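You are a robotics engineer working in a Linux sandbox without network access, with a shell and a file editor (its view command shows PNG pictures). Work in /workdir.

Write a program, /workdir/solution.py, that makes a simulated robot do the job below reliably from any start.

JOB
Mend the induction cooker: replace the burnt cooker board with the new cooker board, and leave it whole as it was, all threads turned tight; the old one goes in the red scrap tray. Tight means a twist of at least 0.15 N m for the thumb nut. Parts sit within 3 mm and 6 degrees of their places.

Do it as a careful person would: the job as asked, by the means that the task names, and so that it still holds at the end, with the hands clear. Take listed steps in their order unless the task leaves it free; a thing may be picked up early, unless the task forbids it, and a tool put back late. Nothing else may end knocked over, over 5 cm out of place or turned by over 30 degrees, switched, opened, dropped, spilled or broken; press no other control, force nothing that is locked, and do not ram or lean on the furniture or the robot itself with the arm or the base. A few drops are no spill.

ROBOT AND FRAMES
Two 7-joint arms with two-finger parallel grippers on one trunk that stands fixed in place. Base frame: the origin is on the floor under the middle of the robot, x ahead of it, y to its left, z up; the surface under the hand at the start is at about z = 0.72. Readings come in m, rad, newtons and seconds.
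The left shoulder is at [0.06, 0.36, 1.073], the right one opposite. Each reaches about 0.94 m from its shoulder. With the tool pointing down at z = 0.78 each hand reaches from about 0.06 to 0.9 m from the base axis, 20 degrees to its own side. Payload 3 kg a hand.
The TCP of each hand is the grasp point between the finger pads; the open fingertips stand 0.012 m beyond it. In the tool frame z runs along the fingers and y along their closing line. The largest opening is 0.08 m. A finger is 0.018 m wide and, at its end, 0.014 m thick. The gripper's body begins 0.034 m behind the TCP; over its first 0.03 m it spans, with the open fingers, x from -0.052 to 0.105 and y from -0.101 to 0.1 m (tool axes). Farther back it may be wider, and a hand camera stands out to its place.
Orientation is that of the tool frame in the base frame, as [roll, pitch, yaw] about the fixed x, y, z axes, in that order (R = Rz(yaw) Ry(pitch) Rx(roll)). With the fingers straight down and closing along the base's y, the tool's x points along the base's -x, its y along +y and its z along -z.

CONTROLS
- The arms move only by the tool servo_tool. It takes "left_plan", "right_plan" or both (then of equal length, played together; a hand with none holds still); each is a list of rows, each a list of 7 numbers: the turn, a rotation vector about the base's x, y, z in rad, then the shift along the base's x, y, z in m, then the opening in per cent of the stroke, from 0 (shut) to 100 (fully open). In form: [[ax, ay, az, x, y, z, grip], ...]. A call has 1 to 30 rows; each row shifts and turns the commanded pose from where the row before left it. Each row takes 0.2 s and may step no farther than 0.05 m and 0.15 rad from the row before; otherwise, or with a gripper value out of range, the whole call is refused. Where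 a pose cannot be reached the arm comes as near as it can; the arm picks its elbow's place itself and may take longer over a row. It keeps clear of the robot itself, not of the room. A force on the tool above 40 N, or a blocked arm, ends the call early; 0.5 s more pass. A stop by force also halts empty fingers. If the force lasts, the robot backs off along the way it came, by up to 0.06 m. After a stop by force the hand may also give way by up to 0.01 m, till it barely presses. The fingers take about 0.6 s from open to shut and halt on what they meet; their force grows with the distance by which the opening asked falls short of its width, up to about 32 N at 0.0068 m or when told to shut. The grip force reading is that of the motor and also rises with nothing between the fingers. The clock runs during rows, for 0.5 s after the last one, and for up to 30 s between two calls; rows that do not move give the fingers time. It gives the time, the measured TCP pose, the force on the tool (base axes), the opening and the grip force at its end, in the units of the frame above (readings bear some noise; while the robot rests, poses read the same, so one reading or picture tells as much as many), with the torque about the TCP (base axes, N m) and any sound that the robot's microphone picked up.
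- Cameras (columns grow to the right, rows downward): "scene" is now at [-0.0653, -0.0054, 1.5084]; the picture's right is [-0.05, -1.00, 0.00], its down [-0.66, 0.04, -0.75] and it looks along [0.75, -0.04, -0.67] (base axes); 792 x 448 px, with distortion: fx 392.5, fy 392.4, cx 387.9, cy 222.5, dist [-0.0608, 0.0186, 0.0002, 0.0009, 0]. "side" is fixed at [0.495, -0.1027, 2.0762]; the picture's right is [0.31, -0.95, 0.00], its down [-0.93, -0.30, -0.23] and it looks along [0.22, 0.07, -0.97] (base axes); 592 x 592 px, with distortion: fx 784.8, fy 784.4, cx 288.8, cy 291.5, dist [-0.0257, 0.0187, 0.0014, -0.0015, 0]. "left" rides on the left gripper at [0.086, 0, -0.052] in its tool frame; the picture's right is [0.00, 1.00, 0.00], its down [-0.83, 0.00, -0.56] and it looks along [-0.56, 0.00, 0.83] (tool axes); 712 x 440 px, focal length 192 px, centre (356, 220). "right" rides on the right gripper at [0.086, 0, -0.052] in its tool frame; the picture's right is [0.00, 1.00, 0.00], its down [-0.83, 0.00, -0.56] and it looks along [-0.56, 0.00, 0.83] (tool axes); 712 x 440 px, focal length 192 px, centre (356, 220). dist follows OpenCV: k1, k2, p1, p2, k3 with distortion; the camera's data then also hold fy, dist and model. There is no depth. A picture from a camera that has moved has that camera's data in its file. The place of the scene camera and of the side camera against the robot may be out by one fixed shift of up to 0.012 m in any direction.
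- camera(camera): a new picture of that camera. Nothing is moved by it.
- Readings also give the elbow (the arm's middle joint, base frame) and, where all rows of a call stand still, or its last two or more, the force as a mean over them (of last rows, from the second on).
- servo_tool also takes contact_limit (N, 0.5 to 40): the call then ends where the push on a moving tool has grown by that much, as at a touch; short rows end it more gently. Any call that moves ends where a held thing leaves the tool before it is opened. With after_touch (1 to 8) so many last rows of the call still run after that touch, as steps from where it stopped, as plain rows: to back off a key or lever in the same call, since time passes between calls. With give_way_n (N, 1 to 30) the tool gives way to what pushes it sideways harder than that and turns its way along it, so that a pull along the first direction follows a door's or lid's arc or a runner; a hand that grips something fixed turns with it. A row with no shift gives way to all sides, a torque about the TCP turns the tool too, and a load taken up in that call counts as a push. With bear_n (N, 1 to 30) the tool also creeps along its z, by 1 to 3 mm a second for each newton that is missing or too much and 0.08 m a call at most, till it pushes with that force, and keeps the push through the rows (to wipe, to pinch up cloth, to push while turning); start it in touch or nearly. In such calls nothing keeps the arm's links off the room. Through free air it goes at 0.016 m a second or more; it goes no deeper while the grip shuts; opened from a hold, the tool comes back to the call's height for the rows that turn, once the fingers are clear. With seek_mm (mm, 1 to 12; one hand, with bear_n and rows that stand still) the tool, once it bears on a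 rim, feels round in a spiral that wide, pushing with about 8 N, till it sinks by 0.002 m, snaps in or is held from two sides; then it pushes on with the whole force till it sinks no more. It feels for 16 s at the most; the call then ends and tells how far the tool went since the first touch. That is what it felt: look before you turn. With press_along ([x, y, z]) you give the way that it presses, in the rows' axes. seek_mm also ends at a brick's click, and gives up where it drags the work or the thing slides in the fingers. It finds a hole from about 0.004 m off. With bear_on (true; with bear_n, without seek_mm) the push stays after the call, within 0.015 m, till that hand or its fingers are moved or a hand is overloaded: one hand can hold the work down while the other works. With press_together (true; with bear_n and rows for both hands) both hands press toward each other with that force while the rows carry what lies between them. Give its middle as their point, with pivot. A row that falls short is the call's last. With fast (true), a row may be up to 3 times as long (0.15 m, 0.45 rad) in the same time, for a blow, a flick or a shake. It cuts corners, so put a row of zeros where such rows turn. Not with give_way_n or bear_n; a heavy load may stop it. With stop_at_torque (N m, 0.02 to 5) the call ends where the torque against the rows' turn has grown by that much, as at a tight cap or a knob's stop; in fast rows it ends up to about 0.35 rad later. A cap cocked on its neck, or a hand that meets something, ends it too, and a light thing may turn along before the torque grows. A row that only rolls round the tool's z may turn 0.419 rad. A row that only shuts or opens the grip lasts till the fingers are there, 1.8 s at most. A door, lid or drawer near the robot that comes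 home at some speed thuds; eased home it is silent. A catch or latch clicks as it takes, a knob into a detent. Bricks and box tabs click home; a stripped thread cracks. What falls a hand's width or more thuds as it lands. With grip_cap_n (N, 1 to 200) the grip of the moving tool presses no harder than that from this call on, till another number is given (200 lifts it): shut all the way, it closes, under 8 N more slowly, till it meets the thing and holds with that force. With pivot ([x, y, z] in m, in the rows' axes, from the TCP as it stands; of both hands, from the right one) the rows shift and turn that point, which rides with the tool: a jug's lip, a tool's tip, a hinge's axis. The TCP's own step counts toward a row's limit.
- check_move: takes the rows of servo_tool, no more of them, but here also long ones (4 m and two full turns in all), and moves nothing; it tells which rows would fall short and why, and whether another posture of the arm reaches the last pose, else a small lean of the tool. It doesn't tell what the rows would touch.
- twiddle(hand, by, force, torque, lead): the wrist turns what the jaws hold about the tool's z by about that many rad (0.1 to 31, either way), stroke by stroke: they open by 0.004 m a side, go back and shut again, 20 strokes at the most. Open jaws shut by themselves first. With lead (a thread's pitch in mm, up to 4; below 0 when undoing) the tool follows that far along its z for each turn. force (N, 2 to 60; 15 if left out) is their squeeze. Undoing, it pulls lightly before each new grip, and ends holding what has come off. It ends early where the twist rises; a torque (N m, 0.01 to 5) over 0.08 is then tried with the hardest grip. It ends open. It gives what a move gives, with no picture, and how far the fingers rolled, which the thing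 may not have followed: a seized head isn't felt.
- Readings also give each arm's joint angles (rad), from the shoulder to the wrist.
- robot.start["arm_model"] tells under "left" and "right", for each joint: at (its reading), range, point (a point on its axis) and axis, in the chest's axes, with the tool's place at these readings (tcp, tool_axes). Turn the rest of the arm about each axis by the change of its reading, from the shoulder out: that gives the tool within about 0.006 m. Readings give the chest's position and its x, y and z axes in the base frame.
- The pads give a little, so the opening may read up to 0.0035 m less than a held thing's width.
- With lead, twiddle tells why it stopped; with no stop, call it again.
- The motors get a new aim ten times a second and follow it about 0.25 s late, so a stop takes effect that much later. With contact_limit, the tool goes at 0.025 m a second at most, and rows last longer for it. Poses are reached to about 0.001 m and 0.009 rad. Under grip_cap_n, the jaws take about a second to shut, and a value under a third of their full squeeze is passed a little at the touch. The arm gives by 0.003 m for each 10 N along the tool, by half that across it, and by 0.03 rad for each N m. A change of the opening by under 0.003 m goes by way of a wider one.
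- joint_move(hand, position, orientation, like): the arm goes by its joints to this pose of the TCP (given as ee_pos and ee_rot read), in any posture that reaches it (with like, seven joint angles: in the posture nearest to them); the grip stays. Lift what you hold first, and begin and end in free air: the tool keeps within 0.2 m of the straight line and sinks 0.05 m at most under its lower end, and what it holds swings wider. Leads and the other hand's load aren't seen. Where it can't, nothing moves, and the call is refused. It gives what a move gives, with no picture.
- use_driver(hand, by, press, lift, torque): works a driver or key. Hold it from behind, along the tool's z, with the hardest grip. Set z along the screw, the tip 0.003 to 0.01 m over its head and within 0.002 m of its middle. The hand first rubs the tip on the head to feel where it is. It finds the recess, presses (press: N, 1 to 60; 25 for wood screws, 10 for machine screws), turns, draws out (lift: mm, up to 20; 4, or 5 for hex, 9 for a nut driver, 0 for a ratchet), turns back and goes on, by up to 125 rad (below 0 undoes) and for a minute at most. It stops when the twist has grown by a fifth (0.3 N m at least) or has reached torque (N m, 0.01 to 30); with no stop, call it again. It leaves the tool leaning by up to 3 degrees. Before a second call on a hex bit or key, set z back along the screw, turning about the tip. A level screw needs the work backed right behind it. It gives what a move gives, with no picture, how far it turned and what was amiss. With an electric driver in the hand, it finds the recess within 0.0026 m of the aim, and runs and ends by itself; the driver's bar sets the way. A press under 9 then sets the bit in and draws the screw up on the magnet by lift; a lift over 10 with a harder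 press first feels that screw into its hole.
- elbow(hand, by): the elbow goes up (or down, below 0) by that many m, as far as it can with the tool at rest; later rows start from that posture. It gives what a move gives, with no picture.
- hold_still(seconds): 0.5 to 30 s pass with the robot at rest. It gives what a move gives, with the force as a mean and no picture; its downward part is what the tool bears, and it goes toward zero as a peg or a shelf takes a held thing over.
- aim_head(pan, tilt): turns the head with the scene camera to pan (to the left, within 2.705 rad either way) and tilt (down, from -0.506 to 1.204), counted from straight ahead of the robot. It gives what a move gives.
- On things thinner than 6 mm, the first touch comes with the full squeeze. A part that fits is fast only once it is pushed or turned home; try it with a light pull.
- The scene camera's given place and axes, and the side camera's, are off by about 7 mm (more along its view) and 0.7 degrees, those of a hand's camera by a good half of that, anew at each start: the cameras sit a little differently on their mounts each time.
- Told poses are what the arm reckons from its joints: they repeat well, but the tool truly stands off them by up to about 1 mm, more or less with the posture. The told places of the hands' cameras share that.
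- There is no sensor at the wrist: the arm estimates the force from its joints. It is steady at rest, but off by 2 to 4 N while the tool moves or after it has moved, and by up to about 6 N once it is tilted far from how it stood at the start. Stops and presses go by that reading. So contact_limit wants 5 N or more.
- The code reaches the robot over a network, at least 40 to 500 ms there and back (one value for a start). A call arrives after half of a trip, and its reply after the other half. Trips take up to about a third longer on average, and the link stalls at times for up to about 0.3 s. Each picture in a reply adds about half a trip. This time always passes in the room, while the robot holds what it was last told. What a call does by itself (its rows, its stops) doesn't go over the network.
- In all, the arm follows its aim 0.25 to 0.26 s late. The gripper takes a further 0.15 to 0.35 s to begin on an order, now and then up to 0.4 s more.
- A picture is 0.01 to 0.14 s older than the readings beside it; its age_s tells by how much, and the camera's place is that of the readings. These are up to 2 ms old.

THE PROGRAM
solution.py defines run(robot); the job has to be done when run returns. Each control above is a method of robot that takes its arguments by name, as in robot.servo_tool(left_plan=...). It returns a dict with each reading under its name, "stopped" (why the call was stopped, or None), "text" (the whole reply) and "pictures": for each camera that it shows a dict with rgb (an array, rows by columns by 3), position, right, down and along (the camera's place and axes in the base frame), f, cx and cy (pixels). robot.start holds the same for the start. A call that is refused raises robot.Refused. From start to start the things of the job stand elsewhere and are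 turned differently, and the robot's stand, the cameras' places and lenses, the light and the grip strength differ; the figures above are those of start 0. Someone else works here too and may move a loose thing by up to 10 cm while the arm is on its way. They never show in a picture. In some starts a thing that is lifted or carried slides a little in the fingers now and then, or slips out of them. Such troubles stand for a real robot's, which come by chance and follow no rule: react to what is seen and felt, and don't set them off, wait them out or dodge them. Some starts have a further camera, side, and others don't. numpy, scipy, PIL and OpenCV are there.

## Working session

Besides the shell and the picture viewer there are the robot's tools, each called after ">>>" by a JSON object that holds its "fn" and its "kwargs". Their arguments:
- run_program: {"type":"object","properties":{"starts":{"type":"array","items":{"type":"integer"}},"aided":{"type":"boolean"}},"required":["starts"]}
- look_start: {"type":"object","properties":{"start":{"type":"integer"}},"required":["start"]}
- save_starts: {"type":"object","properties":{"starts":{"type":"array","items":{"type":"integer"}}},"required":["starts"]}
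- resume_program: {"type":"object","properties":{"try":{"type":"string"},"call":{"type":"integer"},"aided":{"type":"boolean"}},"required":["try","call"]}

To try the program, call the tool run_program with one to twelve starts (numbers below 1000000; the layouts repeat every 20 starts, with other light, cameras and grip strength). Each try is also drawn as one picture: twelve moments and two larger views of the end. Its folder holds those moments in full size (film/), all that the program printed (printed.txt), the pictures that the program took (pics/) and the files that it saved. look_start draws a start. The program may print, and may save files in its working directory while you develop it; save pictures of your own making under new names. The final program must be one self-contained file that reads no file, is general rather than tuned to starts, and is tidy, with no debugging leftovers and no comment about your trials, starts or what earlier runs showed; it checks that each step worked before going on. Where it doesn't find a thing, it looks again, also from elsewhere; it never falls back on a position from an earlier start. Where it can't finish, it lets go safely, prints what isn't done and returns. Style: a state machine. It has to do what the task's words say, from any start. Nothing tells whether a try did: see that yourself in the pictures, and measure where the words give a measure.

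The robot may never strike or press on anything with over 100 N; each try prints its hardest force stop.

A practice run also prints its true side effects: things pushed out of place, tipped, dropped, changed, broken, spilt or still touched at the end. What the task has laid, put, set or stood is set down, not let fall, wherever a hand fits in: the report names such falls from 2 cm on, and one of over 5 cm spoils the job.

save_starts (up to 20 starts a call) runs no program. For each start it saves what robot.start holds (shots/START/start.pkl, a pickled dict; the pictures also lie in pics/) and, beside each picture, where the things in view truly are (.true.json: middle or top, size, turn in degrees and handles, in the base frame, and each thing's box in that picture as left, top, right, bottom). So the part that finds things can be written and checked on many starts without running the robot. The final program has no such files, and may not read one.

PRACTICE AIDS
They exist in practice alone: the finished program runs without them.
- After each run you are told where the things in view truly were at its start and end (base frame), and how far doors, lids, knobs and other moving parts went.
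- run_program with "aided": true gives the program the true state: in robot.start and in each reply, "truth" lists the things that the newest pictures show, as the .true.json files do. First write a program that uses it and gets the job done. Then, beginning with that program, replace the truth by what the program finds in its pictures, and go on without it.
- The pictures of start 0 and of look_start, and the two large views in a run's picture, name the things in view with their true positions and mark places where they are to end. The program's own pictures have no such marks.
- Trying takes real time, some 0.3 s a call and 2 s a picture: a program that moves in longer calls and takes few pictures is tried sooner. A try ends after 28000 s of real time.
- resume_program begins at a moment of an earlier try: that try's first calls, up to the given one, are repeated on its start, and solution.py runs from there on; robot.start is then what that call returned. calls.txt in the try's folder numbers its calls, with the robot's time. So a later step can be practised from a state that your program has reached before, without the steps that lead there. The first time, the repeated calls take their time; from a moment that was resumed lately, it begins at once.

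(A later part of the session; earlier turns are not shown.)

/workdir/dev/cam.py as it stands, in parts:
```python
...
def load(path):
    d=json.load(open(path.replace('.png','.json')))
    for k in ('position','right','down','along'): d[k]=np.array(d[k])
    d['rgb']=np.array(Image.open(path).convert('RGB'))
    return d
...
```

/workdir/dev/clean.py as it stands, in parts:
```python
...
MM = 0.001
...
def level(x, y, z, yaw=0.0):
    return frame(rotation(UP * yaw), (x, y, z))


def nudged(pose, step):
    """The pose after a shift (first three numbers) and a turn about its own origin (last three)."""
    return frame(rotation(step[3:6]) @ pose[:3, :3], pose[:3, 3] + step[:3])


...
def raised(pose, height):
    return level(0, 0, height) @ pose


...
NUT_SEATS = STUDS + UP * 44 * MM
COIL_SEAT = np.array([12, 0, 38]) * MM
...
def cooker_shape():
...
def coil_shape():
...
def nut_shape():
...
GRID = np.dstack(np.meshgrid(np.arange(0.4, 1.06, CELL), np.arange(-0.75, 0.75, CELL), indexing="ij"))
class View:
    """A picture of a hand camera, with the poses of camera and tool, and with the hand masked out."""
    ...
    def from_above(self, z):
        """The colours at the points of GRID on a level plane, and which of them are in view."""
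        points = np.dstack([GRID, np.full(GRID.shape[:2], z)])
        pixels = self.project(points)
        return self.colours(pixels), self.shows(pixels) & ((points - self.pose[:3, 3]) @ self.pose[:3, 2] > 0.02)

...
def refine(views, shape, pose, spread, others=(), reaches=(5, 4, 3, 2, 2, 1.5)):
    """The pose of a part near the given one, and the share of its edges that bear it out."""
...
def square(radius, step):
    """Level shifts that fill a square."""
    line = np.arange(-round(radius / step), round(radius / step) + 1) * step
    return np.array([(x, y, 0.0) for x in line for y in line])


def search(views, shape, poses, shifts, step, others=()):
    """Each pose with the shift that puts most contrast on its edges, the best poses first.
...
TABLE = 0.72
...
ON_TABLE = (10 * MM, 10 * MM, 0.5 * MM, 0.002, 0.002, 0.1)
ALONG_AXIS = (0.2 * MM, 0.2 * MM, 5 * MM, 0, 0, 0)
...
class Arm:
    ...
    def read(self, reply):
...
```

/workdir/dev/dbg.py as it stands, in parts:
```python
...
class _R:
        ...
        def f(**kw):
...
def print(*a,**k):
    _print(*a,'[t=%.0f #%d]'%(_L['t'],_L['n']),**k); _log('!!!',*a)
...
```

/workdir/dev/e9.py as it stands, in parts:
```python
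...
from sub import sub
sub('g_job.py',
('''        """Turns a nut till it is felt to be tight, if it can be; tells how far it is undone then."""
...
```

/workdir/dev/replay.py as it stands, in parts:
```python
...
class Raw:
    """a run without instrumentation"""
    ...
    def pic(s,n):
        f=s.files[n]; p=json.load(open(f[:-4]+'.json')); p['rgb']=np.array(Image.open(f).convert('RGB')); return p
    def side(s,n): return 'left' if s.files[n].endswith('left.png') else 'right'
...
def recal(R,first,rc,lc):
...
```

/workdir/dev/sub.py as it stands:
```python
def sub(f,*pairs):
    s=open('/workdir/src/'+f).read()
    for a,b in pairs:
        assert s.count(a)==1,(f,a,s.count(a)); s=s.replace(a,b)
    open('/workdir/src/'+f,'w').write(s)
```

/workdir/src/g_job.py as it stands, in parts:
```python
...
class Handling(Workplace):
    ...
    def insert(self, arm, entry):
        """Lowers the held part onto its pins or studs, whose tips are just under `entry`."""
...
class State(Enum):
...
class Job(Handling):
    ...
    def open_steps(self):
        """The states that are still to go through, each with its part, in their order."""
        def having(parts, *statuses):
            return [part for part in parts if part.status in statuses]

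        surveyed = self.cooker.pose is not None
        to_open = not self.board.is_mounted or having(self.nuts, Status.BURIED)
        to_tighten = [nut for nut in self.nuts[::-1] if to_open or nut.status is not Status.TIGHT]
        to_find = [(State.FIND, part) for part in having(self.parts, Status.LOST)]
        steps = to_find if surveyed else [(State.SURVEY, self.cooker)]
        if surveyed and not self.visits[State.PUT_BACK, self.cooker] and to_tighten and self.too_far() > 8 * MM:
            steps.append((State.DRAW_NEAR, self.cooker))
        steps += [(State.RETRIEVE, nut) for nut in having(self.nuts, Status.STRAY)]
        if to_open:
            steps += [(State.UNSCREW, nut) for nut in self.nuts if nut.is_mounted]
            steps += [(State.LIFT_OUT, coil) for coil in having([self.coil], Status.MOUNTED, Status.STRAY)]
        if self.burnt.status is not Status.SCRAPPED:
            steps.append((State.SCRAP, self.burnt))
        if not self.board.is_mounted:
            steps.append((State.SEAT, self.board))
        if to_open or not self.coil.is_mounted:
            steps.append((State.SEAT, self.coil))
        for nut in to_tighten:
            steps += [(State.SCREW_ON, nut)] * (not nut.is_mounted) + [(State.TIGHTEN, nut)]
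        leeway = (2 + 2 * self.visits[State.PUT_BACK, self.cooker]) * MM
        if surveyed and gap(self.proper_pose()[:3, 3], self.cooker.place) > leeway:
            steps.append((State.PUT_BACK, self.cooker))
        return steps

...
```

```bash
cd /workdir && python - <<'EOF'
import sys; sys.path.insert(0,'dev')
from sub import sub
sub('g_job.py',("leeway = (2 + 2 * self.visits[State.PUT_BACK, self.cooker]) * MM","leeway = 3 * MM * (1 + self.visits[State.PUT_BACK, self.cooker])"))
EOF
dev/mk.sh clean; cat > /tmp/t.py <<'EOF'
exec(open('/workdir/dev/replay.py').read())
rows=[]
for s in sorted(map(int,os.listdir('shots'))):
    S=pickle.load(open(f'shots/{s}/start.pkl','rb'))
    for h in ('right','left'):
        p=S['pictures'][h]; v=View(p,np.eye(4),0.08); rgb=np.float32(p['rgb'])
        col,shown=v.from_above(TABLE); own=(np.abs(GRID[...,0]-0.72)<0.15)&(np.abs(GRID[...,1])<0.5)&shown
        t=np.median(col[own],axis=0)
        body=rgb[385:435,150:560].mean(2); noise=np.std(body-cv2.GaussianBlur(body,(0,0),3))
        g=cv2.GaussianBlur(rgb.mean(2),(0,0),.5); gr=lambda a:np.percentile(np.hypot(*np.gradient(a)),99)
        sharp=gr(g)/gr(cv2.GaussianBlur(g,(0,0),2))
        rows.append((s,h[0],t.mean(),t[0]/t[1],t[2]/t[1],noise/t.mean()*100,sharp))
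A=np.array([r[2:] for r in rows])
for i,n in enumerate(('bright','R/G','B/G','noise%','sharp')):
    o=np.argsort(A[:,i]); f=lambda k:'%d%s:%.2f'%(rows[k][0],rows[k][1],A[k,i])
    print(n,'med %.2f'%np.median(A[:,i]),'| low',*map(f,o[:5]),'| high',*map(f,o[::-1][:5]))
EOF
OMP_NUM_THREADS=1 python /tmp/t.py; cat src/b_shape.py
```

```text
1736 solution.py
bright med 129.81 | low 309r:83.08 306l:94.26 5078l:95.29 10r:96.25 5037r:96.75 | high 5050r:186.51 5021l:185.09 305r:183.29 5036l:182.11 0l:180.98
R/G med 0.98 | low 5004r:0.85 15r:0.88 5075r:0.88 5031r:0.89 5052r:0.89 | high 5078r:1.11 5059r:1.09 5064r:1.08 5018l:1.07 5024l:1.07
B/G med 0.97 | low 5035l:0.84 5059r:0.85 5035r:0.87 5078r:0.87 309l:0.88 | high 14l:1.07 2r:1.07 15r:1.07 6l:1.06 5067l:1.06
noise% med 7.04 | low 5001r:0.45 305l:0.45 5021l:0.45 301r:0.49 5018r:0.50 | high 5045r:15.22 5010l:15.18 5078l:14.83 5030l:14.19 5052r:13.96
sharp med 2.28 | low 302l:1.69 5026l:1.69 308r:1.70 5037l:1.72 5028r:1.77 | high 5010l:3.07 5059r:2.91 5065r:2.91 5064r:2.90 5072r:2.88

# ------------------------------------------------------------- part shapes

BRASS = np.zeros(3)  # brass on the inner side, and any other shade on the outer
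BRIGHT = np.array([0.33, 0.34, 0.33])
DARK = -BRIGHT
YELLOW = np.array([0.5, 0.5, -1.0])
GREEN = np.array([-0.6, 1.0, -0.4])
RED = np.array([1.0, -0.6, -0.4])
COPPER = np.array([1.0, 0.0, -1.0])
BROWN = np.array([-0.5, 0.9, -1.0])


def excess(inner, outer, colour):
    """How much more of each edge's colour there is on its inner side than on its outer."""
    step = inner - outer
    amount = np.einsum("...i,...i", step, np.float32(colour))
    if colour.any(-1).all():
        return amount
    brass = np.clip(((inner[..., 1] + 4.0) / (inner[..., 2] + 4.0) - 1.15) / 0.15, 0, 1)
    return np.where(colour.any(-1), amount, 0.6 * brass * np.sqrt(np.einsum("...i,...i", step, step)))


class Shape:
    """The edges by which a part is recognised and the blocks that it is made of.

    Sizes are given in mm. An edge's colour is what its inner side has more of.
    """

    def __init__(self):
        self.edges = np.zeros((0, 15))
        self.boxes, self.cylinders = [], []
        self.yellow = None  # a shape of those blocks that look like brass

    def add(self, points, along, outward, colour, drop=0.0):
        """Edge points; where the face below them is in view, the edge lies `drop` lower."""
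        points = np.asarray(points, float) * MM
        columns = (points, points - UP * drop * MM, along, outward, colour)
        self.edges = np.vstack([self.edges, np.hstack([np.broadcast_to(c, points.shape) for c in columns])])

    def line(self, start, end, outward, colour, drop=0.0, step=4.0):
        start, span = np.array(start, float), np.subtract(end, start)
        length = np.linalg.norm(span)
        count = max(1, round(length / step))
        self.add(start + np.outer(np.arange(count) + 0.5, span / count), span / length, outward, colour, drop)

    def circle(self, x, y, z, radius, colour, drop=0.0, step=4.0, arc=(0, 360), hole=False):
        count = max(2, round(radius * math.radians(arc[1] - arc[0]) / step))
        angles = np.radians(arc[0] + (np.arange(count) + 0.5) * (arc[1] - arc[0]) / count)
        radial = np.column_stack([np.cos(angles), np.sin(angles), np.zeros(count)])
        self.add((x, y, z) + radius * radial, np.cross(UP, radial), -radial if hole else radial, colour, drop)

    def rectangle(self, xs, ys, z, colour, drop=0.0, step=4.0, corner=1.0):
        for x, y, sign in zip(xs, ys, (-1, 1)):
            self.line((x, ys[0] + corner, z), (x, ys[1] - corner, z), (sign, 0, 0), colour, drop, step)
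            self.line((xs[0] + corner, y, z), (xs[1] - corner, y, z), (0, sign, 0), colour, drop, step)

    def box(self, xs, ys, zs):
        self.boxes.append(np.array([xs, ys, zs], float).T * MM)

    def yellow_box(self, xs, ys, zs):
        self.box(xs, ys, zs)
        self.yellow = Shape()
        self.yellow.box(*(np.add(span, (-2, 2)) for span in (xs, ys, zs)))

    def cylinder(self, x, y, radius, zs):
        self.cylinders.append(np.array([x, y, radius, *zs], float) * MM)

    def include(self, other, offset):
        """Takes in another shape that stands `offset` metres from this one's origin."""
        self.edges = np.vstack([self.edges, other.edges + np.r_[offset, offset, np.zeros(9)]])
        self.boxes += [box + offset for box in other.boxes]
        self.cylinders += [cylinder + np.r_[offset[:2], 0, offset[2], offset[2]] for cylinder in other.cylinders]

    @cached_property
    def tops(self):
        """Points all over the tops of the blocks."""
        def spaced(low, high):
            return np.linspace(low, high, 2 + int((high - low) / (3 * MM)))

        points = [(x, y, high[2]) for low, high in self.boxes
                  for x in spaced(low[0], high[0]) for y in spaced(low[1], high[1])]
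        points += [(x + ring * math.cos(angle), y + ring * math.sin(angle), top)
                   for x, y, radius, _, top in self.cylinders
                   for ring in spaced(MM, radius) for angle in spaced(0, math.tau * ring) / ring]
        return np.array(points)

    def hides(self, points, eye):
        """Which of the points, in the part's frame, are behind one of its blocks."""
        start = np.ascontiguousarray(points.T)
        ray = eye[:, None] - start
        ray = np.where(np.abs(ray) < 1e-9, 1e-9, ray)
        nearest = 1.5 * MM / np.linalg.norm(ray, axis=0)
        spans = (np.reshape(self.boxes, (-1, 2, 3, 1)) - start) / ray
        by_box = np.maximum(spans.min(1).max(1), nearest) < np.minimum(spans.max(1).min(1), 1.0)
        x, y, radius, *zs = np.reshape(self.cylinders, (-1, 5)).T[..., None]
        spans = (np.array(zs) - start[2]) / ray[2]
        enter, leave = np.maximum(spans.min(0), nearest), np.minimum(spans.max(0), 1.0)
        x, y = x - start[0], y - start[1]
        closest = np.clip((x * ray[0] + y * ray[1]) / (ray[0] ** 2 + ray[1] ** 2), enter, leave)
        by_cylinder = (enter < leave) & (np.hypot(x - closest * ray[0], y - closest * ray[1]) < radius)
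        return by_box.any(0) | by_cylinder.any(0)
```

```bash
cd /workdir && cp solution.py dev/final_042.py && md5sum solution.py && awk 'length>120' solution.py | wc -l && diff dev/final_040.py solution.py | head -80
```

```text
a500617fbc2d1f8157a278ba78bb8b7c  solution.py
0
1409,1411c1409,1413
<     def slide_cooker(self, arm, distance):
<         """Moves the cooker along its own length by the front wall."""
<         grasp = arm.aim_for(self.cooker.pose @ pose_of((*FRONT_WALL[:2], 35.5 * MM, -arm.side * math.pi / 2, 0, 0)))
---
>     def slide_cooker(self, arm, goal):
>         """Moves the cooker to the goal by its front wall."""
>         hold = pose_of((*FRONT_WALL[:2], 35.5 * MM, -arm.side * math.pi / 2, 0, 0))
>         grasp, end = arm.aim_for(self.cooker.pose @ hold), arm.aim_for(goal @ hold)
>         end[2] = grasp[2]
1417,1421c1419,1422
<         along, lift = np.r_[self.cooker.pose[:3, 0], 0, 0, 0], np.r_[UP * 3 * MM, 0, 0, 0]
<         start, overshoot = arm.pose[:3, 3], math.copysign(2 * MM, distance)
<         rows = arm.rows(grasp + lift, pace=MM)
<         rows += arm.rows(grasp + lift + (distance + overshoot) * along, pace=4 * MM)
<         rows += arm.rows(grasp + distance * along, pace=MM)
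---
>         start, lift = arm.pose[:3, 3], np.r_[UP * 3 * MM, 0, 0, 0]
>         overshoot = np.r_[(end - grasp)[:3] * 2 * MM / max(gap(end, grasp), 2 * MM), 0, 0, 0]
>         rows = arm.rows(grasp + lift, pace=MM) + arm.rows(end + lift + overshoot, pace=4 * MM, turn=0.02)
>         rows += arm.rows(end, pace=MM)
1570c1571,1572
<         self.drawn = 0.0  # how far the robot has pulled the cooker from its place
---
>         self.home = None  # the cooker's pose at the survey
>         self.drawn = 0.0  # how far the robot has pulled it from there
1578a1581,1585
>     def proper_pose(self):
>         """Where the cooker is to end: at home, unless someone else has moved it."""
>         undrawn = self.cooker.pose @ level(self.drawn, 0, 0)
>         return self.home if gap(undrawn[:3, 3], self.home[:3, 3]) < 0.04 else undrawn
> 
1603c1610,1611
<         if abs(self.drawn) > 6 * MM:
---
>         leeway = 3 * MM * (1 + self.visits[State.PUT_BACK, self.cooker])
>         if surveyed and gap(self.proper_pose()[:3, 3], self.cooker.place) > leeway:
1624c1632
<         cooker.pose, cooker.status = whole.pose, Status.LOOSE
---
>         self.home, cooker.pose, cooker.status = whole.pose, whole.pose, Status.LOOSE
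1633,1634c1641,1642
<     def slide(self, distance):
<         """Slides the cooker by distance(), as seen afresh, and notes how far it really went."""
---
>     def slide(self, goal):
>         """Slides the cooker to goal(), reckoned after a fresh look, and notes how far it really went."""
1638c1646
<         self.slide_cooker(arm, distance())
---
>         self.slide_cooker(arm, goal())
1643c1651
<         self.slide(lambda: -self.too_far())
---
>         self.slide(lambda: self.cooker.pose @ level(-self.too_far(), 0, 0))
1700c1708
<         self.slide(lambda: self.drawn)
---
>         self.slide(self.proper_pose)
```

>>> {"fn": "run_program", "kwargs": {"starts": [5078,5059,5004,5035,5050,5021,5037,5026,5010,5045,5052,5067]}}

```text
start 5078: the program ran to its end; ended at 1132 s after 680 calls; force stops 0; side effects: none; picture: runs/042_start5078/film.png
truly, at the start (base frame, m): new cooker board middle [0.798, -0.226, 0.744], turned 95.0 degrees; heating coil middle [0.757, 0.01, 0.769], turned -90.0 degrees; thumb nut middle [0.808, -0.069, 0.772], turned -90.0 degrees; thumb nut middle [0.808, 0.089, 0.772], turned -90.0 degrees; thumb nut middle [0.663, 0.01, 0.772], turned -90.0 degrees; burnt cooker board middle [0.815, 0.01, 0.744], turned -90.0 degrees; scrap top [0.763, 0.312, 0.724], turned -86.0 degrees; spare board pad middle [0.829, -0.222, 0.725], turned -96.0 degrees; opened induction cooker middle [0.745, 0.01, 0.745], turned -90.0 degrees; red scrap tray middle [0.763, 0.312, 0.731], turned -86.0 degrees
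truly, at the end (base frame, m): new cooker board middle [0.815, 0.008, 0.744], turned -91.0 degrees; heating coil middle [0.758, 0.009, 0.769], turned -91.0 degrees; thumb nut middle [0.808, -0.071, 0.772], turned 0.0 degrees; thumb nut middle [0.81, 0.087, 0.772], turned 0.0 degrees; thumb nut middle [0.664, 0.01, 0.772], turned 1.0 degrees; burnt cooker board middle [0.761, 0.312, 0.738], turned -86.0 degrees; scrap top [0.763, 0.312, 0.724], turned -86.0 degrees; red scrap tray middle [0.763, 0.312, 0.731], turned -86.0 degrees; spare board pad middle [0.829, -0.222, 0.725], turned -96.0 degrees
The cooker is mended.

start 5059: the program ran to its end; ended at 1147 s after 699 calls; force stops 0; side effects: none; picture: runs/042_start5059/film.png
truly, at the start (base frame, m): new cooker board middle [0.685, -0.194, 0.741], turned 86.0 degrees; heating coil middle [0.757, 0.01, 0.769], turned -90.0 degrees; thumb nut middle [0.808, -0.069, 0.772], turned -90.0 degrees; thumb nut middle [0.808, 0.089, 0.772], turned -90.0 degrees; thumb nut middle [0.663, 0.01, 0.772], turned -90.0 degrees; burnt cooker board middle [0.815, 0.01, 0.744], turned -90.0 degrees; scrap top [0.797, 0.314, 0.724], turned -100.0 degrees; spare board pad middle [0.769, -0.229, 0.725], turned -92.0 degrees; opened induction cooker middle [0.745, 0.01, 0.745], turned -90.0 degrees; red scrap tray middle [0.797, 0.314, 0.731], turned -100.0 degrees
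truly, at the end (base frame, m): new cooker board middle [0.816, 0.009, 0.744], turned -90.0 degrees; heating coil middle [0.759, 0.01, 0.769], turned -90.0 degrees; thumb nut middle [0.809, -0.07, 0.772], turned -13.0 degrees; thumb nut middle [0.81, 0.088, 0.772], turned -4.0 degrees; thumb nut middle [0.664, 0.01, 0.772], turned -2.0 degrees; burnt cooker board middle [0.795, 0.313, 0.738], turned -101.0 degrees; scrap top [0.797, 0.314, 0.724], turned -100.0 degrees; red scrap tray middle [0.797, 0.314, 0.731], turned -100.0 degrees; spare board pad middle [0.769, -0.229, 0.725], turned -92.0 degrees
The cooker is mended.

start 5004: the program ran to its end; ended at 1235 s after 771 calls; force stops 0; side effects: none; picture: runs/042_start5004/film.png
truly, at the start (base frame, m): new cooker board middle [0.816, -0.296, 0.744], turned 33.0 degrees; heating coil middle [0.757, 0.01, 0.769], turned -90.0 degrees; thumb nut middle [0.808, -0.069, 0.772], turned -90.0 degrees; thumb nut middle [0.808, 0.089, 0.772], turned -90.0 degrees; thumb nut middle [0.663, 0.01, 0.772], turned -90.0 degrees; burnt cooker board middle [0.815, 0.01, 0.744], turned -90.0 degrees; scrap top [0.803, 0.277, 0.724], turned -101.0 degrees; spare board pad middle [0.789, -0.257, 0.725], turned -108.0 degrees; opened induction cooker middle [0.745, 0.01, 0.745], turned -90.0 degrees
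truly, at the end (base frame, m): new cooker board middle [0.814, 0.008, 0.744], turned -90.0 degrees; heating coil middle [0.757, 0.008, 0.769], turned -91.0 degrees; thumb nut middle [0.807, -0.072, 0.772], turned -4.0 degrees; thumb nut middle [0.808, 0.086, 0.772], turned -16.0 degrees; thumb nut middle [0.662, 0.009, 0.772], turned -1.0 degrees; burnt cooker board middle [0.802, 0.276, 0.738], turned -101.0 degrees; scrap top [0.803, 0.277, 0.724], turned -101.0 degrees; spare board pad middle [0.789, -0.257, 0.725], turned -108.0 degrees; red scrap tray middle [0.803, 0.277, 0.731], turned -101.0 degrees
The cooker is mended.

start 5035: the program ran to its end; ended at 1491 s after 759 calls; force stops 0; side effects: none; picture: runs/042_start5035/film.png
truly, at the start (base frame, m): new cooker board middle [0.839, -0.23, 0.744], turned 76.0 degrees; heating coil middle [0.757, 0.01, 0.769], turned -90.0 degrees; thumb nut middle [0.808, -0.069, 0.772], turned -90.0 degrees; thumb nut middle [0.808, 0.089, 0.772], turned -90.0 degrees; thumb nut middle [0.663, 0.01, 0.772], turned -90.0 degrees; burnt cooker board middle [0.815, 0.01, 0.744], turned -90.0 degrees; scrap top [0.849, 0.287, 0.724], turned -100.0 degrees; spare board pad middle [0.866, -0.243, 0.725], turned -100.0 degrees; red scrap tray middle [0.849, 0.287, 0.731], turned -100.0 degrees; opened induction cooker middle [0.745, 0.01, 0.745], turned -90.0 degrees
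truly, at the end (base frame, m): new cooker board middle [0.814, 0.011, 0.744], turned -90.0 degrees; heating coil middle [0.756, 0.011, 0.769], turned -90.0 degrees; thumb nut middle [0.807, -0.068, 0.772], turned -1.0 degrees; thumb nut middle [0.808, 0.089, 0.772], turned 2.0 degrees; thumb nut middle [0.662, 0.011, 0.772], turned 4.0 degrees; burnt cooker board middle [0.848, 0.286, 0.738], turned -100.0 degrees; scrap top [0.849, 0.287, 0.724], turned -100.0 degrees; red scrap tray middle [0.849, 0.287, 0.731], turned -100.0 degrees; spare board pad middle [0.866, -0.243, 0.725], turned -100.0 degrees
While trying to put the new board in its seat: the new board is not where it was
The cooker is mended.

start 5050: the program ran to its end; ended at 1185 s after 733 calls; force stops 0; side effects: none; picture: runs/042_start5050/film.png
truly, at the start (base frame, m): new cooker board middle [0.803, -0.297, 0.744], turned 90.0 degrees; heating coil middle [0.757, 0.01, 0.769], turned -90.0 degrees; thumb nut middle [0.808, -0.069, 0.772], turned -90.0 degrees; thumb nut middle [0.808, 0.089, 0.772], turned -90.0 degrees; thumb nut middle [0.663, 0.01, 0.772], turned -90.0 degrees; burnt cooker board middle [0.815, 0.01, 0.744], turned -90.0 degrees; scrap top [0.808, 0.285, 0.724], turned -57.0 degrees; spare board pad middle [0.785, -0.233, 0.725], turned -70.0 degrees; opened induction cooker middle [0.745, 0.01, 0.745], turned -90.0 degrees; red scrap tray middle [0.808, 0.285, 0.731], turned -57.0 degrees
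truly, at the end (base frame, m): new cooker board middle [0.814, 0.009, 0.744], turned -91.0 degrees; heating coil middle [0.758, 0.009, 0.769], turned -91.0 degrees; thumb nut middle [0.807, -0.07, 0.772], turned -4.0 degrees; thumb nut middle [0.809, 0.088, 0.772], turned -1.0 degrees; thumb nut middle [0.663, 0.01, 0.772], turned 1.0 degrees; burnt cooker board middle [0.808, 0.284, 0.738], turned -57.0 degrees; scrap top [0.808, 0.285, 0.724], turned -57.0 degrees; spare board pad middle [0.785, -0.233, 0.725], turned -70.0 degrees; red scrap tray middle [0.808, 0.285, 0.731], turned -57.0 degrees
The cooker is mended.

start 5021: the program ran to its end; ended at 1318 s after 678 calls; force stops 0; side effects: none; picture: runs/042_start5021/film.png
truly, at the start (base frame, m): new cooker board middle [0.671, -0.246, 0.741], turned -165.0 degrees; heating coil middle [0.757, 0.01, 0.769], turned -90.0 degrees; thumb nut middle [0.808, -0.069, 0.772], turned -90.0 degrees; thumb nut middle [0.808, 0.089, 0.772], turned -90.0 degrees; thumb nut middle [0.663, 0.01, 0.772], turned -90.0 degrees; burnt cooker board middle [0.815, 0.01, 0.744], turned -90.0 degrees; scrap top [0.814, 0.326, 0.724], turned -59.0 degrees; spare board pad middle [0.771, -0.232, 0.725], turned -88.0 degrees; opened induction cooker middle [0.745, 0.01, 0.745], turned -90.0 degrees; red scrap tray middle [0.814, 0.326, 0.731], turned -59.0 degrees
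truly, at the end (base frame, m): new cooker board middle [0.814, 0.009, 0.744], turned -90.0 degrees; heating coil middle [0.756, 0.008, 0.769], turned -90.0 degrees; thumb nut middle [0.807, -0.071, 0.772], turned 4.0 degrees; thumb nut middle [0.808, 0.087, 0.772], turned 0.0 degrees; thumb nut middle [0.662, 0.009, 0.772], turned 2.0 degrees; burnt cooker board middle [0.815, 0.325, 0.738], turned -60.0 degrees; scrap top [0.814, 0.326, 0.724], turned -59.0 degrees; spare board pad middle [0.771, -0.232, 0.725], turned -88.0 degrees; red scrap tray middle [0.814, 0.326, 0.731], turned -59.0 degrees
The cooker is mended.

start 5037: the program ran to its end; ended at 1371 s after 703 calls; force stops 0; side effects: none; picture: runs/042_start5037/film.png
truly, at the start (base frame, m): new cooker board middle [0.756, -0.291, 0.744], turned -4.0 degrees; heating coil middle [0.757, 0.01, 0.769], turned -90.0 degrees; thumb nut middle [0.808, -0.069, 0.772], turned -90.0 degrees; thumb nut middle [0.808, 0.089, 0.772], turned -90.0 degrees; thumb nut middle [0.663, 0.01, 0.772], turned -90.0 degrees; burnt cooker board middle [0.815, 0.01, 0.744], turned -90.0 degrees; scrap top [0.808, 0.322, 0.724], turned -84.0 degrees; red scrap tray middle [0.808, 0.322, 0.731], turned -84.0 degrees; spare board pad middle [0.818, -0.234, 0.725], turned -95.0 degrees; opened induction cooker middle [0.745, 0.01, 0.745], turned -90.0 degrees
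truly, at the end (base frame, m): new cooker board middle [0.816, 0.011, 0.744], turned -90.0 degrees; heating coil middle [0.758, 0.011, 0.769], turned -90.0 degrees; thumb nut middle [0.81, -0.068, 0.772], turned -6.0 degrees; thumb nut middle [0.809, 0.09, 0.772], turned 2.0 degrees; thumb nut middle [0.664, 0.01, 0.772], turned 2.0 degrees; burnt cooker board middle [0.807, 0.321, 0.738], turned -85.0 degrees; scrap top [0.808, 0.322, 0.724], turned -84.0 degrees; red scrap tray middle [0.808, 0.322, 0.731], turned -84.0 degrees; spare board pad middle [0.818, -0.234, 0.725], turned -95.0 degrees
While trying to lift out the coil: stopped in row 8 (left hand): the held thing left the tool
The cooker is mended.

start 5026: the program ran to its end; ended at 1257 s after 670 calls; force stops 0; side effects: none; picture: runs/042_start5026/film.png
truly, at the start (base frame, m): new cooker board middle [0.704, -0.253, 0.741], turned -94.0 degrees; heating coil middle [0.757, 0.01, 0.769], turned -90.0 degrees; thumb nut middle [0.808, -0.069, 0.772], turned -90.0 degrees; thumb nut middle [0.808, 0.089, 0.772], turned -90.0 degrees; thumb nut middle [0.663, 0.01, 0.772], turned -90.0 degrees; burnt cooker board middle [0.815, 0.01, 0.744], turned -90.0 degrees; scrap top [0.811, 0.334, 0.724], turned -81.0 degrees; red scrap tray middle [0.811, 0.334, 0.731], turned -81.0 degrees; opened induction cooker middle [0.745, 0.01, 0.745], turned -90.0 degrees; spare board pad middle [0.798, -0.245, 0.725], turned -82.0 degrees
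truly, at the end (base frame, m): new cooker board middle [0.814, 0.009, 0.744], turned -90.0 degrees; heating coil middle [0.758, 0.01, 0.769], turned -90.0 degrees; thumb nut middle [0.807, -0.07, 0.772], turned -11.0 degrees; thumb nut middle [0.808, 0.088, 0.772], turned -18.0 degrees; thumb nut middle [0.662, 0.01, 0.772], turned 0.0 degrees; burnt cooker board middle [0.81, 0.333, 0.738], turned -81.0 degrees; scrap top [0.811, 0.334, 0.724], turned -81.0 degrees; red scrap tray middle [0.811, 0.334, 0.731], turned -81.0 degrees; spare board pad middle [0.798, -0.245, 0.725], turned -82.0 degrees
The cooker is mended.

start 5010: the program ran to its end; ended at 1283 s after 707 calls; force stops 0; side effects: none; picture: runs/042_start5010/film.png
truly, at the start (base frame, m): new cooker board middle [0.803, -0.297, 0.744], turned 90.0 degrees; heating coil middle [0.757, 0.01, 0.769], turned -90.0 degrees; thumb nut middle [0.808, -0.069, 0.772], turned -90.0 degrees; thumb nut middle [0.808, 0.089, 0.772], turned -90.0 degrees; thumb nut middle [0.663, 0.01, 0.772], turned -90.0 degrees; burnt cooker board middle [0.815, 0.01, 0.744], turned -90.0 degrees; scrap top [0.808, 0.285, 0.724], turned -57.0 degrees; spare board pad middle [0.785, -0.233, 0.725], turned -70.0 degrees; red scrap tray middle [0.808, 0.285, 0.731], turned -57.0 degrees; opened induction cooker middle [0.745, 0.01, 0.745], turned -90.0 degrees
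truly, at the end (base frame, m): new cooker board middle [0.812, 0.011, 0.744], turned -90.0 degrees; heating coil middle [0.756, 0.01, 0.769], turned -90.0 degrees; thumb nut middle [0.806, -0.068, 0.772], turned -16.0 degrees; thumb nut middle [0.806, 0.09, 0.772], turned 1.0 degrees; thumb nut middle [0.661, 0.011, 0.772], turned 1.0 degrees; burnt cooker board middle [0.807, 0.284, 0.738], turned -57.0 degrees; scrap top [0.808, 0.285, 0.724], turned -57.0 degrees; spare board pad middle [0.785, -0.233, 0.725], turned -70.0 degrees; red scrap tray middle [0.808, 0.285, 0.731], turned -57.0 degrees
While trying to set the front thumb nut on its thread: stopped in row 10 (right hand): the held thing left the tool
The cooker is mended.

start 5045: the program ran to its end; ended at 1431 s after 745 calls; force stops 0; side effects: none; picture: runs/042_start5045/film.png
truly, at the start (base frame, m): new cooker board middle [0.827, -0.288, 0.744], turned 67.0 degrees; heating coil middle [0.757, 0.01, 0.769], turned -90.0 degrees; thumb nut middle [0.808, -0.069, 0.772], turned -90.0 degrees; thumb nut middle [0.808, 0.089, 0.772], turned -90.0 degrees; thumb nut middle [0.663, 0.01, 0.772], turned -90.0 degrees; burnt cooker board middle [0.815, 0.01, 0.744], turned -90.0 degrees; scrap top [0.822, 0.246, 0.724], turned -89.0 degrees; spare board pad middle [0.862, -0.239, 0.725], turned -102.0 degrees; opened induction cooker middle [0.745, 0.01, 0.745], turned -90.0 degrees; red scrap tray middle [0.822, 0.246, 0.731], turned -89.0 degrees
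truly, at the end (base frame, m): new cooker board middle [0.815, 0.009, 0.744], turned -90.0 degrees; heating coil middle [0.758, 0.009, 0.769], turned -90.0 degrees; thumb nut middle [0.808, -0.07, 0.772], turned -27.0 degrees; thumb nut middle [0.81, 0.087, 0.772], turned -6.0 degrees; thumb nut middle [0.664, 0.01, 0.772], turned 2.0 degrees; burnt cooker board middle [0.822, 0.245, 0.738], turned -89.0 degrees; scrap top [0.822, 0.246, 0.724], turned -89.0 degrees; red scrap tray middle [0.822, 0.246, 0.731], turned -89.0 degrees; spare board pad middle [0.862, -0.239, 0.725], turned -102.0 degrees
While trying to put the coil in its seat: the coil is not where it was
While trying to set the right thumb nut on its thread: stopped in row 8 (right hand): the held thing left the tool
The cooker is mended.

start 5052: the program ran to its end; ended at 1277 s after 703 calls; force stops 0; side effects: none; picture: runs/042_start5052/film.png
truly, at the start (base frame, m): new cooker board middle [0.843, -0.235, 0.744], turned 178.0 degrees; heating coil middle [0.757, 0.01, 0.769], turned -90.0 degrees; thumb nut middle [0.808, -0.069, 0.772], turned -90.0 degrees; thumb nut middle [0.808, 0.089, 0.772], turned -90.0 degrees; thumb nut middle [0.663, 0.01, 0.772], turned -90.0 degrees; burnt cooker board middle [0.815, 0.01, 0.744], turned -90.0 degrees; scrap top [0.816, 0.292, 0.724], turned -106.0 degrees; red scrap tray middle [0.816, 0.292, 0.731], turned -106.0 degrees; opened induction cooker middle [0.745, 0.01, 0.745], turned -90.0 degrees; spare board pad middle [0.861, -0.247, 0.725], turned -82.0 degrees
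truly, at the end (base frame, m): new cooker board middle [0.815, 0.009, 0.744], turned -90.0 degrees; heating coil middle [0.758, 0.009, 0.769], turned -90.0 degrees; thumb nut middle [0.808, -0.07, 0.772], turned -5.0 degrees; thumb nut middle [0.809, 0.087, 0.772], turned -13.0 degrees; thumb nut middle [0.663, 0.01, 0.772], turned 3.0 degrees; burnt cooker board middle [0.816, 0.293, 0.738], turned -106.0 degrees; scrap top [0.816, 0.292, 0.724], turned -106.0 degrees; red scrap tray middle [0.816, 0.292, 0.731], turned -106.0 degrees; spare board pad middle [0.861, -0.247, 0.725], turned -82.0 degrees
While trying to put the coil in its seat: stopped in row 18 (left hand): the held thing left the tool
The cooker is mended.

start 5067: the program ran to its end; ended at 1176 s after 725 calls; force stops 0; side effects: none; picture: runs/042_start5067/film.png
truly, at the start (base frame, m): new cooker board middle [0.798, -0.409, 0.743], turned 52.0 degrees; heating coil middle [0.757, -0.09, 0.769], turned -90.0 degrees; thumb nut middle [0.808, -0.169, 0.772], turned -90.0 degrees; thumb nut middle [0.808, -0.011, 0.772], turned -90.0 degrees; thumb nut middle [0.663, -0.09, 0.772], turned -90.0 degrees; burnt cooker board middle [0.815, -0.09, 0.744], turned -90.0 degrees; scrap top [0.764, 0.21, 0.724], turned -55.0 degrees; red scrap tray middle [0.764, 0.21, 0.731], turned -55.0 degrees; opened induction cooker middle [0.745, -0.09, 0.745], turned -90.0 degrees
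truly, at the end (base frame, m): new cooker board middle [0.813, -0.09, 0.744], turned -90.0 degrees; heating coil middle [0.756, -0.09, 0.769], turned -91.0 degrees; thumb nut middle [0.806, -0.169, 0.772], turned -149.0 degrees; thumb nut middle [0.807, -0.012, 0.772], turned -3.0 degrees; thumb nut middle [0.661, -0.089, 0.772], turned -5.0 degrees; burnt cooker board middle [0.765, 0.21, 0.738], turned -55.0 degrees; scrap top [0.764, 0.21, 0.724], turned -55.0 degrees; red scrap tray middle [0.764, 0.21, 0.731], turned -55.0 degrees; spare board pad middle [0.844, -0.335, 0.725], turned -110.0 degrees; opened induction cooker middle [0.743, -0.09, 0.745], turned -91.0 degrees
The cooker is mended.
```

```bash
cd /workdir && for s in 302 5007; do echo == $s; awk '/===== SCREW_ON (front|right)/{f=1} /===== TIGHTEN/{if(f)print; f=0} f&&/(=====|thumb nut True|comes_free|rest_height -?0)/' runs/039_start$s/dbg.txt | cut -c1-130 | awk '!/see/||c++%3==0'; grep " END " runs/039_start$s/dbg.txt; done; python - <<'EOF'
L=[l.split() for l in open('/workdir/runs/042_start5067/calls.txt') if l[0].isdigit()]
out=[];p=0
for l in L:
    t=float(l[1]); 
    if int(l[0])>=585: out.append('%s:%s'%(l[0],'C' if 'camera' in l else 'E' if 'elbow' in l else '%.1f'%(t-p)))
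    p=t
print(' '.join(out))
EOF
```

```text
== 302
 771.3 #449 ===== SCREW_ON front thumb nut | LOO LOO MOU SCR MOU LOO LOO TIG drawn 71
 780.0 #454   see front thumb nut True (634.8 -284.3 720.1 y0.0 t0.0) 0.82/0.50 [454] true(636 -284 720 y160 t0)
 797.0 #465   see front thumb nut True (583.7 9.0 785.1 y-176.2 t0.0) 0.90/0.50 [465] true(583 9 785 y-15 t0)
 800.9 #472   see front thumb nut True (587.2 10.2 774.5 y-176.2 t0.0) 0.90/0.50 [472] true(586 10 774 y-15 t0)
 802.9 #473 < rest_height 0.0069
 806.2 #474 > comes_free
 807.9 #476 < comes_free False
 811.5 #478 ===== TIGHTEN front thumb nut | LOO LOO MOU SCR MOU LOO MOU TIG drawn 71
 987.9 #604 ===== SCREW_ON right thumb nut | LOO LOO MOU SCR MOU LOO TIG TIG drawn 71
1001.6 #615   see right thumb nut True (621.2 -202.7 735.8 y0.3 t0.0) 0.83/0.42 [615] true(623 -203 735 y-40 t0)
1010.8 #622   see right thumb nut True (731.2 -69.2 775.0 y172.2 t0.0) 0.83/0.50 [622] true(731 -69 774 y132 t0)
1012.8 #623 < rest_height 0.0069
1016.1 #624 > comes_free
1017.8 #626 < comes_free False
1020.3 #628 ===== TIGHTEN right thumb nut | LOO LOO MOU SCR MOU MOU TIG TIG drawn 71
1200.8 #752 END [(803, -71, 88.0), (803, 86, 90.0), (658, 8, -56.0)]
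== 5007
 933.4 #460 ===== SCREW_ON front thumb nut | LOO LOO MOU SCR MOU LOO LOO TIG drawn 120
 940.2 #464   see front thumb nut True (587.4 -355.6 720.1 y-0.4 t0.0) 0.86/0.50 [464] true(589 -355 720 y-53 t0)
 957.2 #473   see front thumb nut True (539.7 -91.0 785.4 y177.9 t0.0) 0.83/0.50 [473] true(540 -91 785 y125 t0)
 963.0 #477 < rest_height 0.0069
 967.6 #478 > comes_free
 969.8 #480 < comes_free False
 973.9 #482 ===== TIGHTEN front thumb nut | LOO LOO MOU SCR MOU LOO MOU TIG drawn 120
1138.2 #570 ===== SCREW_ON right thumb nut | LOO LOO MOU SCR MOU LOO TIG TIG drawn 120
1147.5 #576   see right thumb nut True (592.2 -301.7 720.0 y-0.0 t0.0) 0.88/0.50 [576] true(594 -301 720 y-40 t0)
1165.0 #586   see right thumb nut True (685.6 -170.9 775.8 y165.7 t0.0) 0.94/0.50 [586] true(685 -170 775 y125 t0)
1167.9 #587 < rest_height 0.0070
1171.5 #588 > comes_free
1173.8 #590 < comes_free False
1177.0 #592 ===== TIGHTEN right thumb nut | LOO LOO MOU SCR MOU MOU TIG TIG drawn 120
1429.2 #746 END [(804, -172, 80.0), (806, -15, 85.0), (660, -92, 84.0)]
585:1.0 586:0.9 587:1.0 588:0.9 589:1.0 590:1.0 591:0.9 592:1.0 593:1.2 594:1.5 595:3.5 596:C 597:1.8 598:C 599:1.6 600:C 601:0.8 602:2.1 603:1.2 604:2.1 605:C 606:5.6 607:C 608:0.8 609:1.3 610:C 611:0.8 612:C 613:0.8 614:C 615:0.9 616:C 617:2.7 618:3.3 619:1.0 620:0.7 621:1.0 622:1.5 623:3.4 624:C 625:4.6 626:C 627:0.8 628:1.8 629:C 630:0.9 631:4.8 632:3.9 633:4.0 634:3.3 635:C 636:0.9 637:3.9 638:3.2 639:3.9 640:3.4 641:3.9 642:3.0 643:C 644:0.9 645:3.9 646:3.3 647:4.0 648:3.1 649:4.0 650:3.1 651:C 652:0.8 653:3.0 654:2.5 655:C 656:0.8 657:1.0 658:0.9 659:1.0 660:0.9 661:1.0 662:0.9 663:1.0 664:1.1 665:1.0 666:0.9 667:1.0 668:0.9 669:1.0 670:0.9 671:1.0 672:0.9 673:1.0 674:0.9 675:1.0 676:0.9 677:1.0 678:0.9 679:1.0 680:1.0 681:1.1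 682:1.8 683:C 684:0.9 685:0.9 686:0.9 687:1.0 688:1.0 689:0.9 690:1.0 691:0.9 692:1.0 693:0.9 694:1.0 695:0.9 696:1.0 697:0.9 698:1.0 699:0.9 700:1.0 701:0.9 702:1.0 703:0.9 704:1.0 705:0.9 706:1.0 707:0.9 708:1.0 709:1.1 710:1.6 711:3.1 712:C 713:3.2 714:1.9 715:1.2 716:6.5 717:2.6 718:2.0 719:1.3 720:3.2 721:C 722:3.4 723:E 724:E 725:E
```

```bash
cd /workdir && cat > /tmp/t.py <<'EOF'
exec(open('/workdir/dev/replay.py').read())
for s in (5067,5078,5059,5004,5021):
    L=[l.split() for l in open(f'/workdir/runs/042_start{s}/calls.txt') if l[0].isdigit()]
    out=[];p=0
    for l in L:
        t=float(l[1])
        if 62<=int(l[0])<=112: out.append('C' if 'camera' in l else 'E' if 'elbow' in l else '%.0f'%(t-p))
        p=t
    print(s,' '.join(out))
R=Raw('042_start5067'); print([(n,R.side(n)[0]) for n in R.calls[:14]])
rc=[n for n in R.calls if R.side(n)=='right'][1:6]; lc=[n for n in R.calls if R.side(n)=='left'][:5]
M,P=recal(R,R.calls[0],rc,lc)
ck=cooker_shape(); nt=nut_shape(); co=coil_shape()
for n in [n for n in R.calls if 622<n<712]:
    v=View(R.pic(n),M['right'],0.029); C=level(0.625,-0.09,TABLE)
    C=search([v],ck,[nudged(C,(0,0,0,0,0,y)) for y in np.arange(-.06,.07,.02)],square(0.014,0.002),0.002)[0]
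    C,sc=refine([v],ck,C,ON_TABLE,[(co,C@level(*COIL_SEAT))]); S=C@level(*NUT_SEATS[0])
    N,sn=max((refine([v],nt,raised(S,z*MM),ALONG_AXIS) for z in (0,3,6)),key=lambda f:f[1])
    print(n,'cooker %.2f'%sc,'nut above seat %.2f mm (%.2f)'%((N[2,3]-S[2,3])*1e3,sn))
EOF
OMP_NUM_THREADS=1 python /tmp/t.py
```

```text
5067 C 2 C 4 C 1 2 C 1 4 4 3 3 3 4 C 1 3 3 3 3 3 3 C 1 3 1 1 3 3 1 1 4 3 1 1 3 C 1 3 1 1 3 3 1 2 C 5 C 1 4
5078 3 3 3 3 3 4 C 1 3 3 3 3 3 3 C 1 3 1 1 3 3 1 1 3 3 1 1 3 C 1 3 1 2 C 5 C 1 5 5 1 2 2 C 3 C 3 C 4 C 1 2
5059 C 1 3 3 3 4 3 3 C 1 3 4 3 3 3 3 C 1 3 4 3 1 1 4 3 1 1 3 C 1 3 1 2 C 5 C 1 4 4 1 2 2 C 2 C 3 C 3 C 1 2
5004 1 2 C 1 3 4 3 3 3 3 C 1 3 3 3 4 3 3 C 1 3 1 1 3 3 1 1 4 3 1 1 4 C 1 3 1 2 C 5 C 1 5 5 1 2 2 C 2 C 3 C
5021 C 1 3 4 4 4 4 4 C 1 3 4 4 3 3 4 C 1 4 3 4 1 1 4 4 1 1 4 C 1 4 1 2 C 6 C 1 5 5 1 2 2 C 2 C 3 C 4 C 1 2
[(4, 'r'), (6, 'r'), (8, 'r'), (10, 'r'), (13, 'r'), (18, 'r'), (20, 'r'), (22, 'l'), (24, 'l'), (26, 'l'), (28, 'l'), (31, 'l'), (33, 'l'), (35, 'l')]
True (736.7 -90.3 719.9 | yaw -0.10 tilt 0.50)
right [-2.2  4.   4.5] [-4.2 -6.  -8. ] (744.5 -90.3 720.0 | yaw 0.04 tilt 0.00)
left [-1.4  5.4 -5.2] [ 2.   6.6 -2.4] (745.1 -89.2 720.0 | yaw 0.08 tilt 0.00)
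624 cooker 0.87 nut above seat 5.60 mm (0.89)
626 cooker 0.82 nut above seat 5.56 mm (0.97)
629 cooker 0.82 nut above seat 5.61 mm (0.87)
635 cooker 0.81 nut above seat 4.33 mm (0.88)
643 cooker 0.85 nut above seat 2.37 mm (0.85)
651 cooker 0.81 nut above seat 0.52 mm (0.89)
655 cooker 0.88 nut above seat 0.07 mm (0.87)
683 cooker 0.87 nut above seat 0.12 mm (0.88)
```

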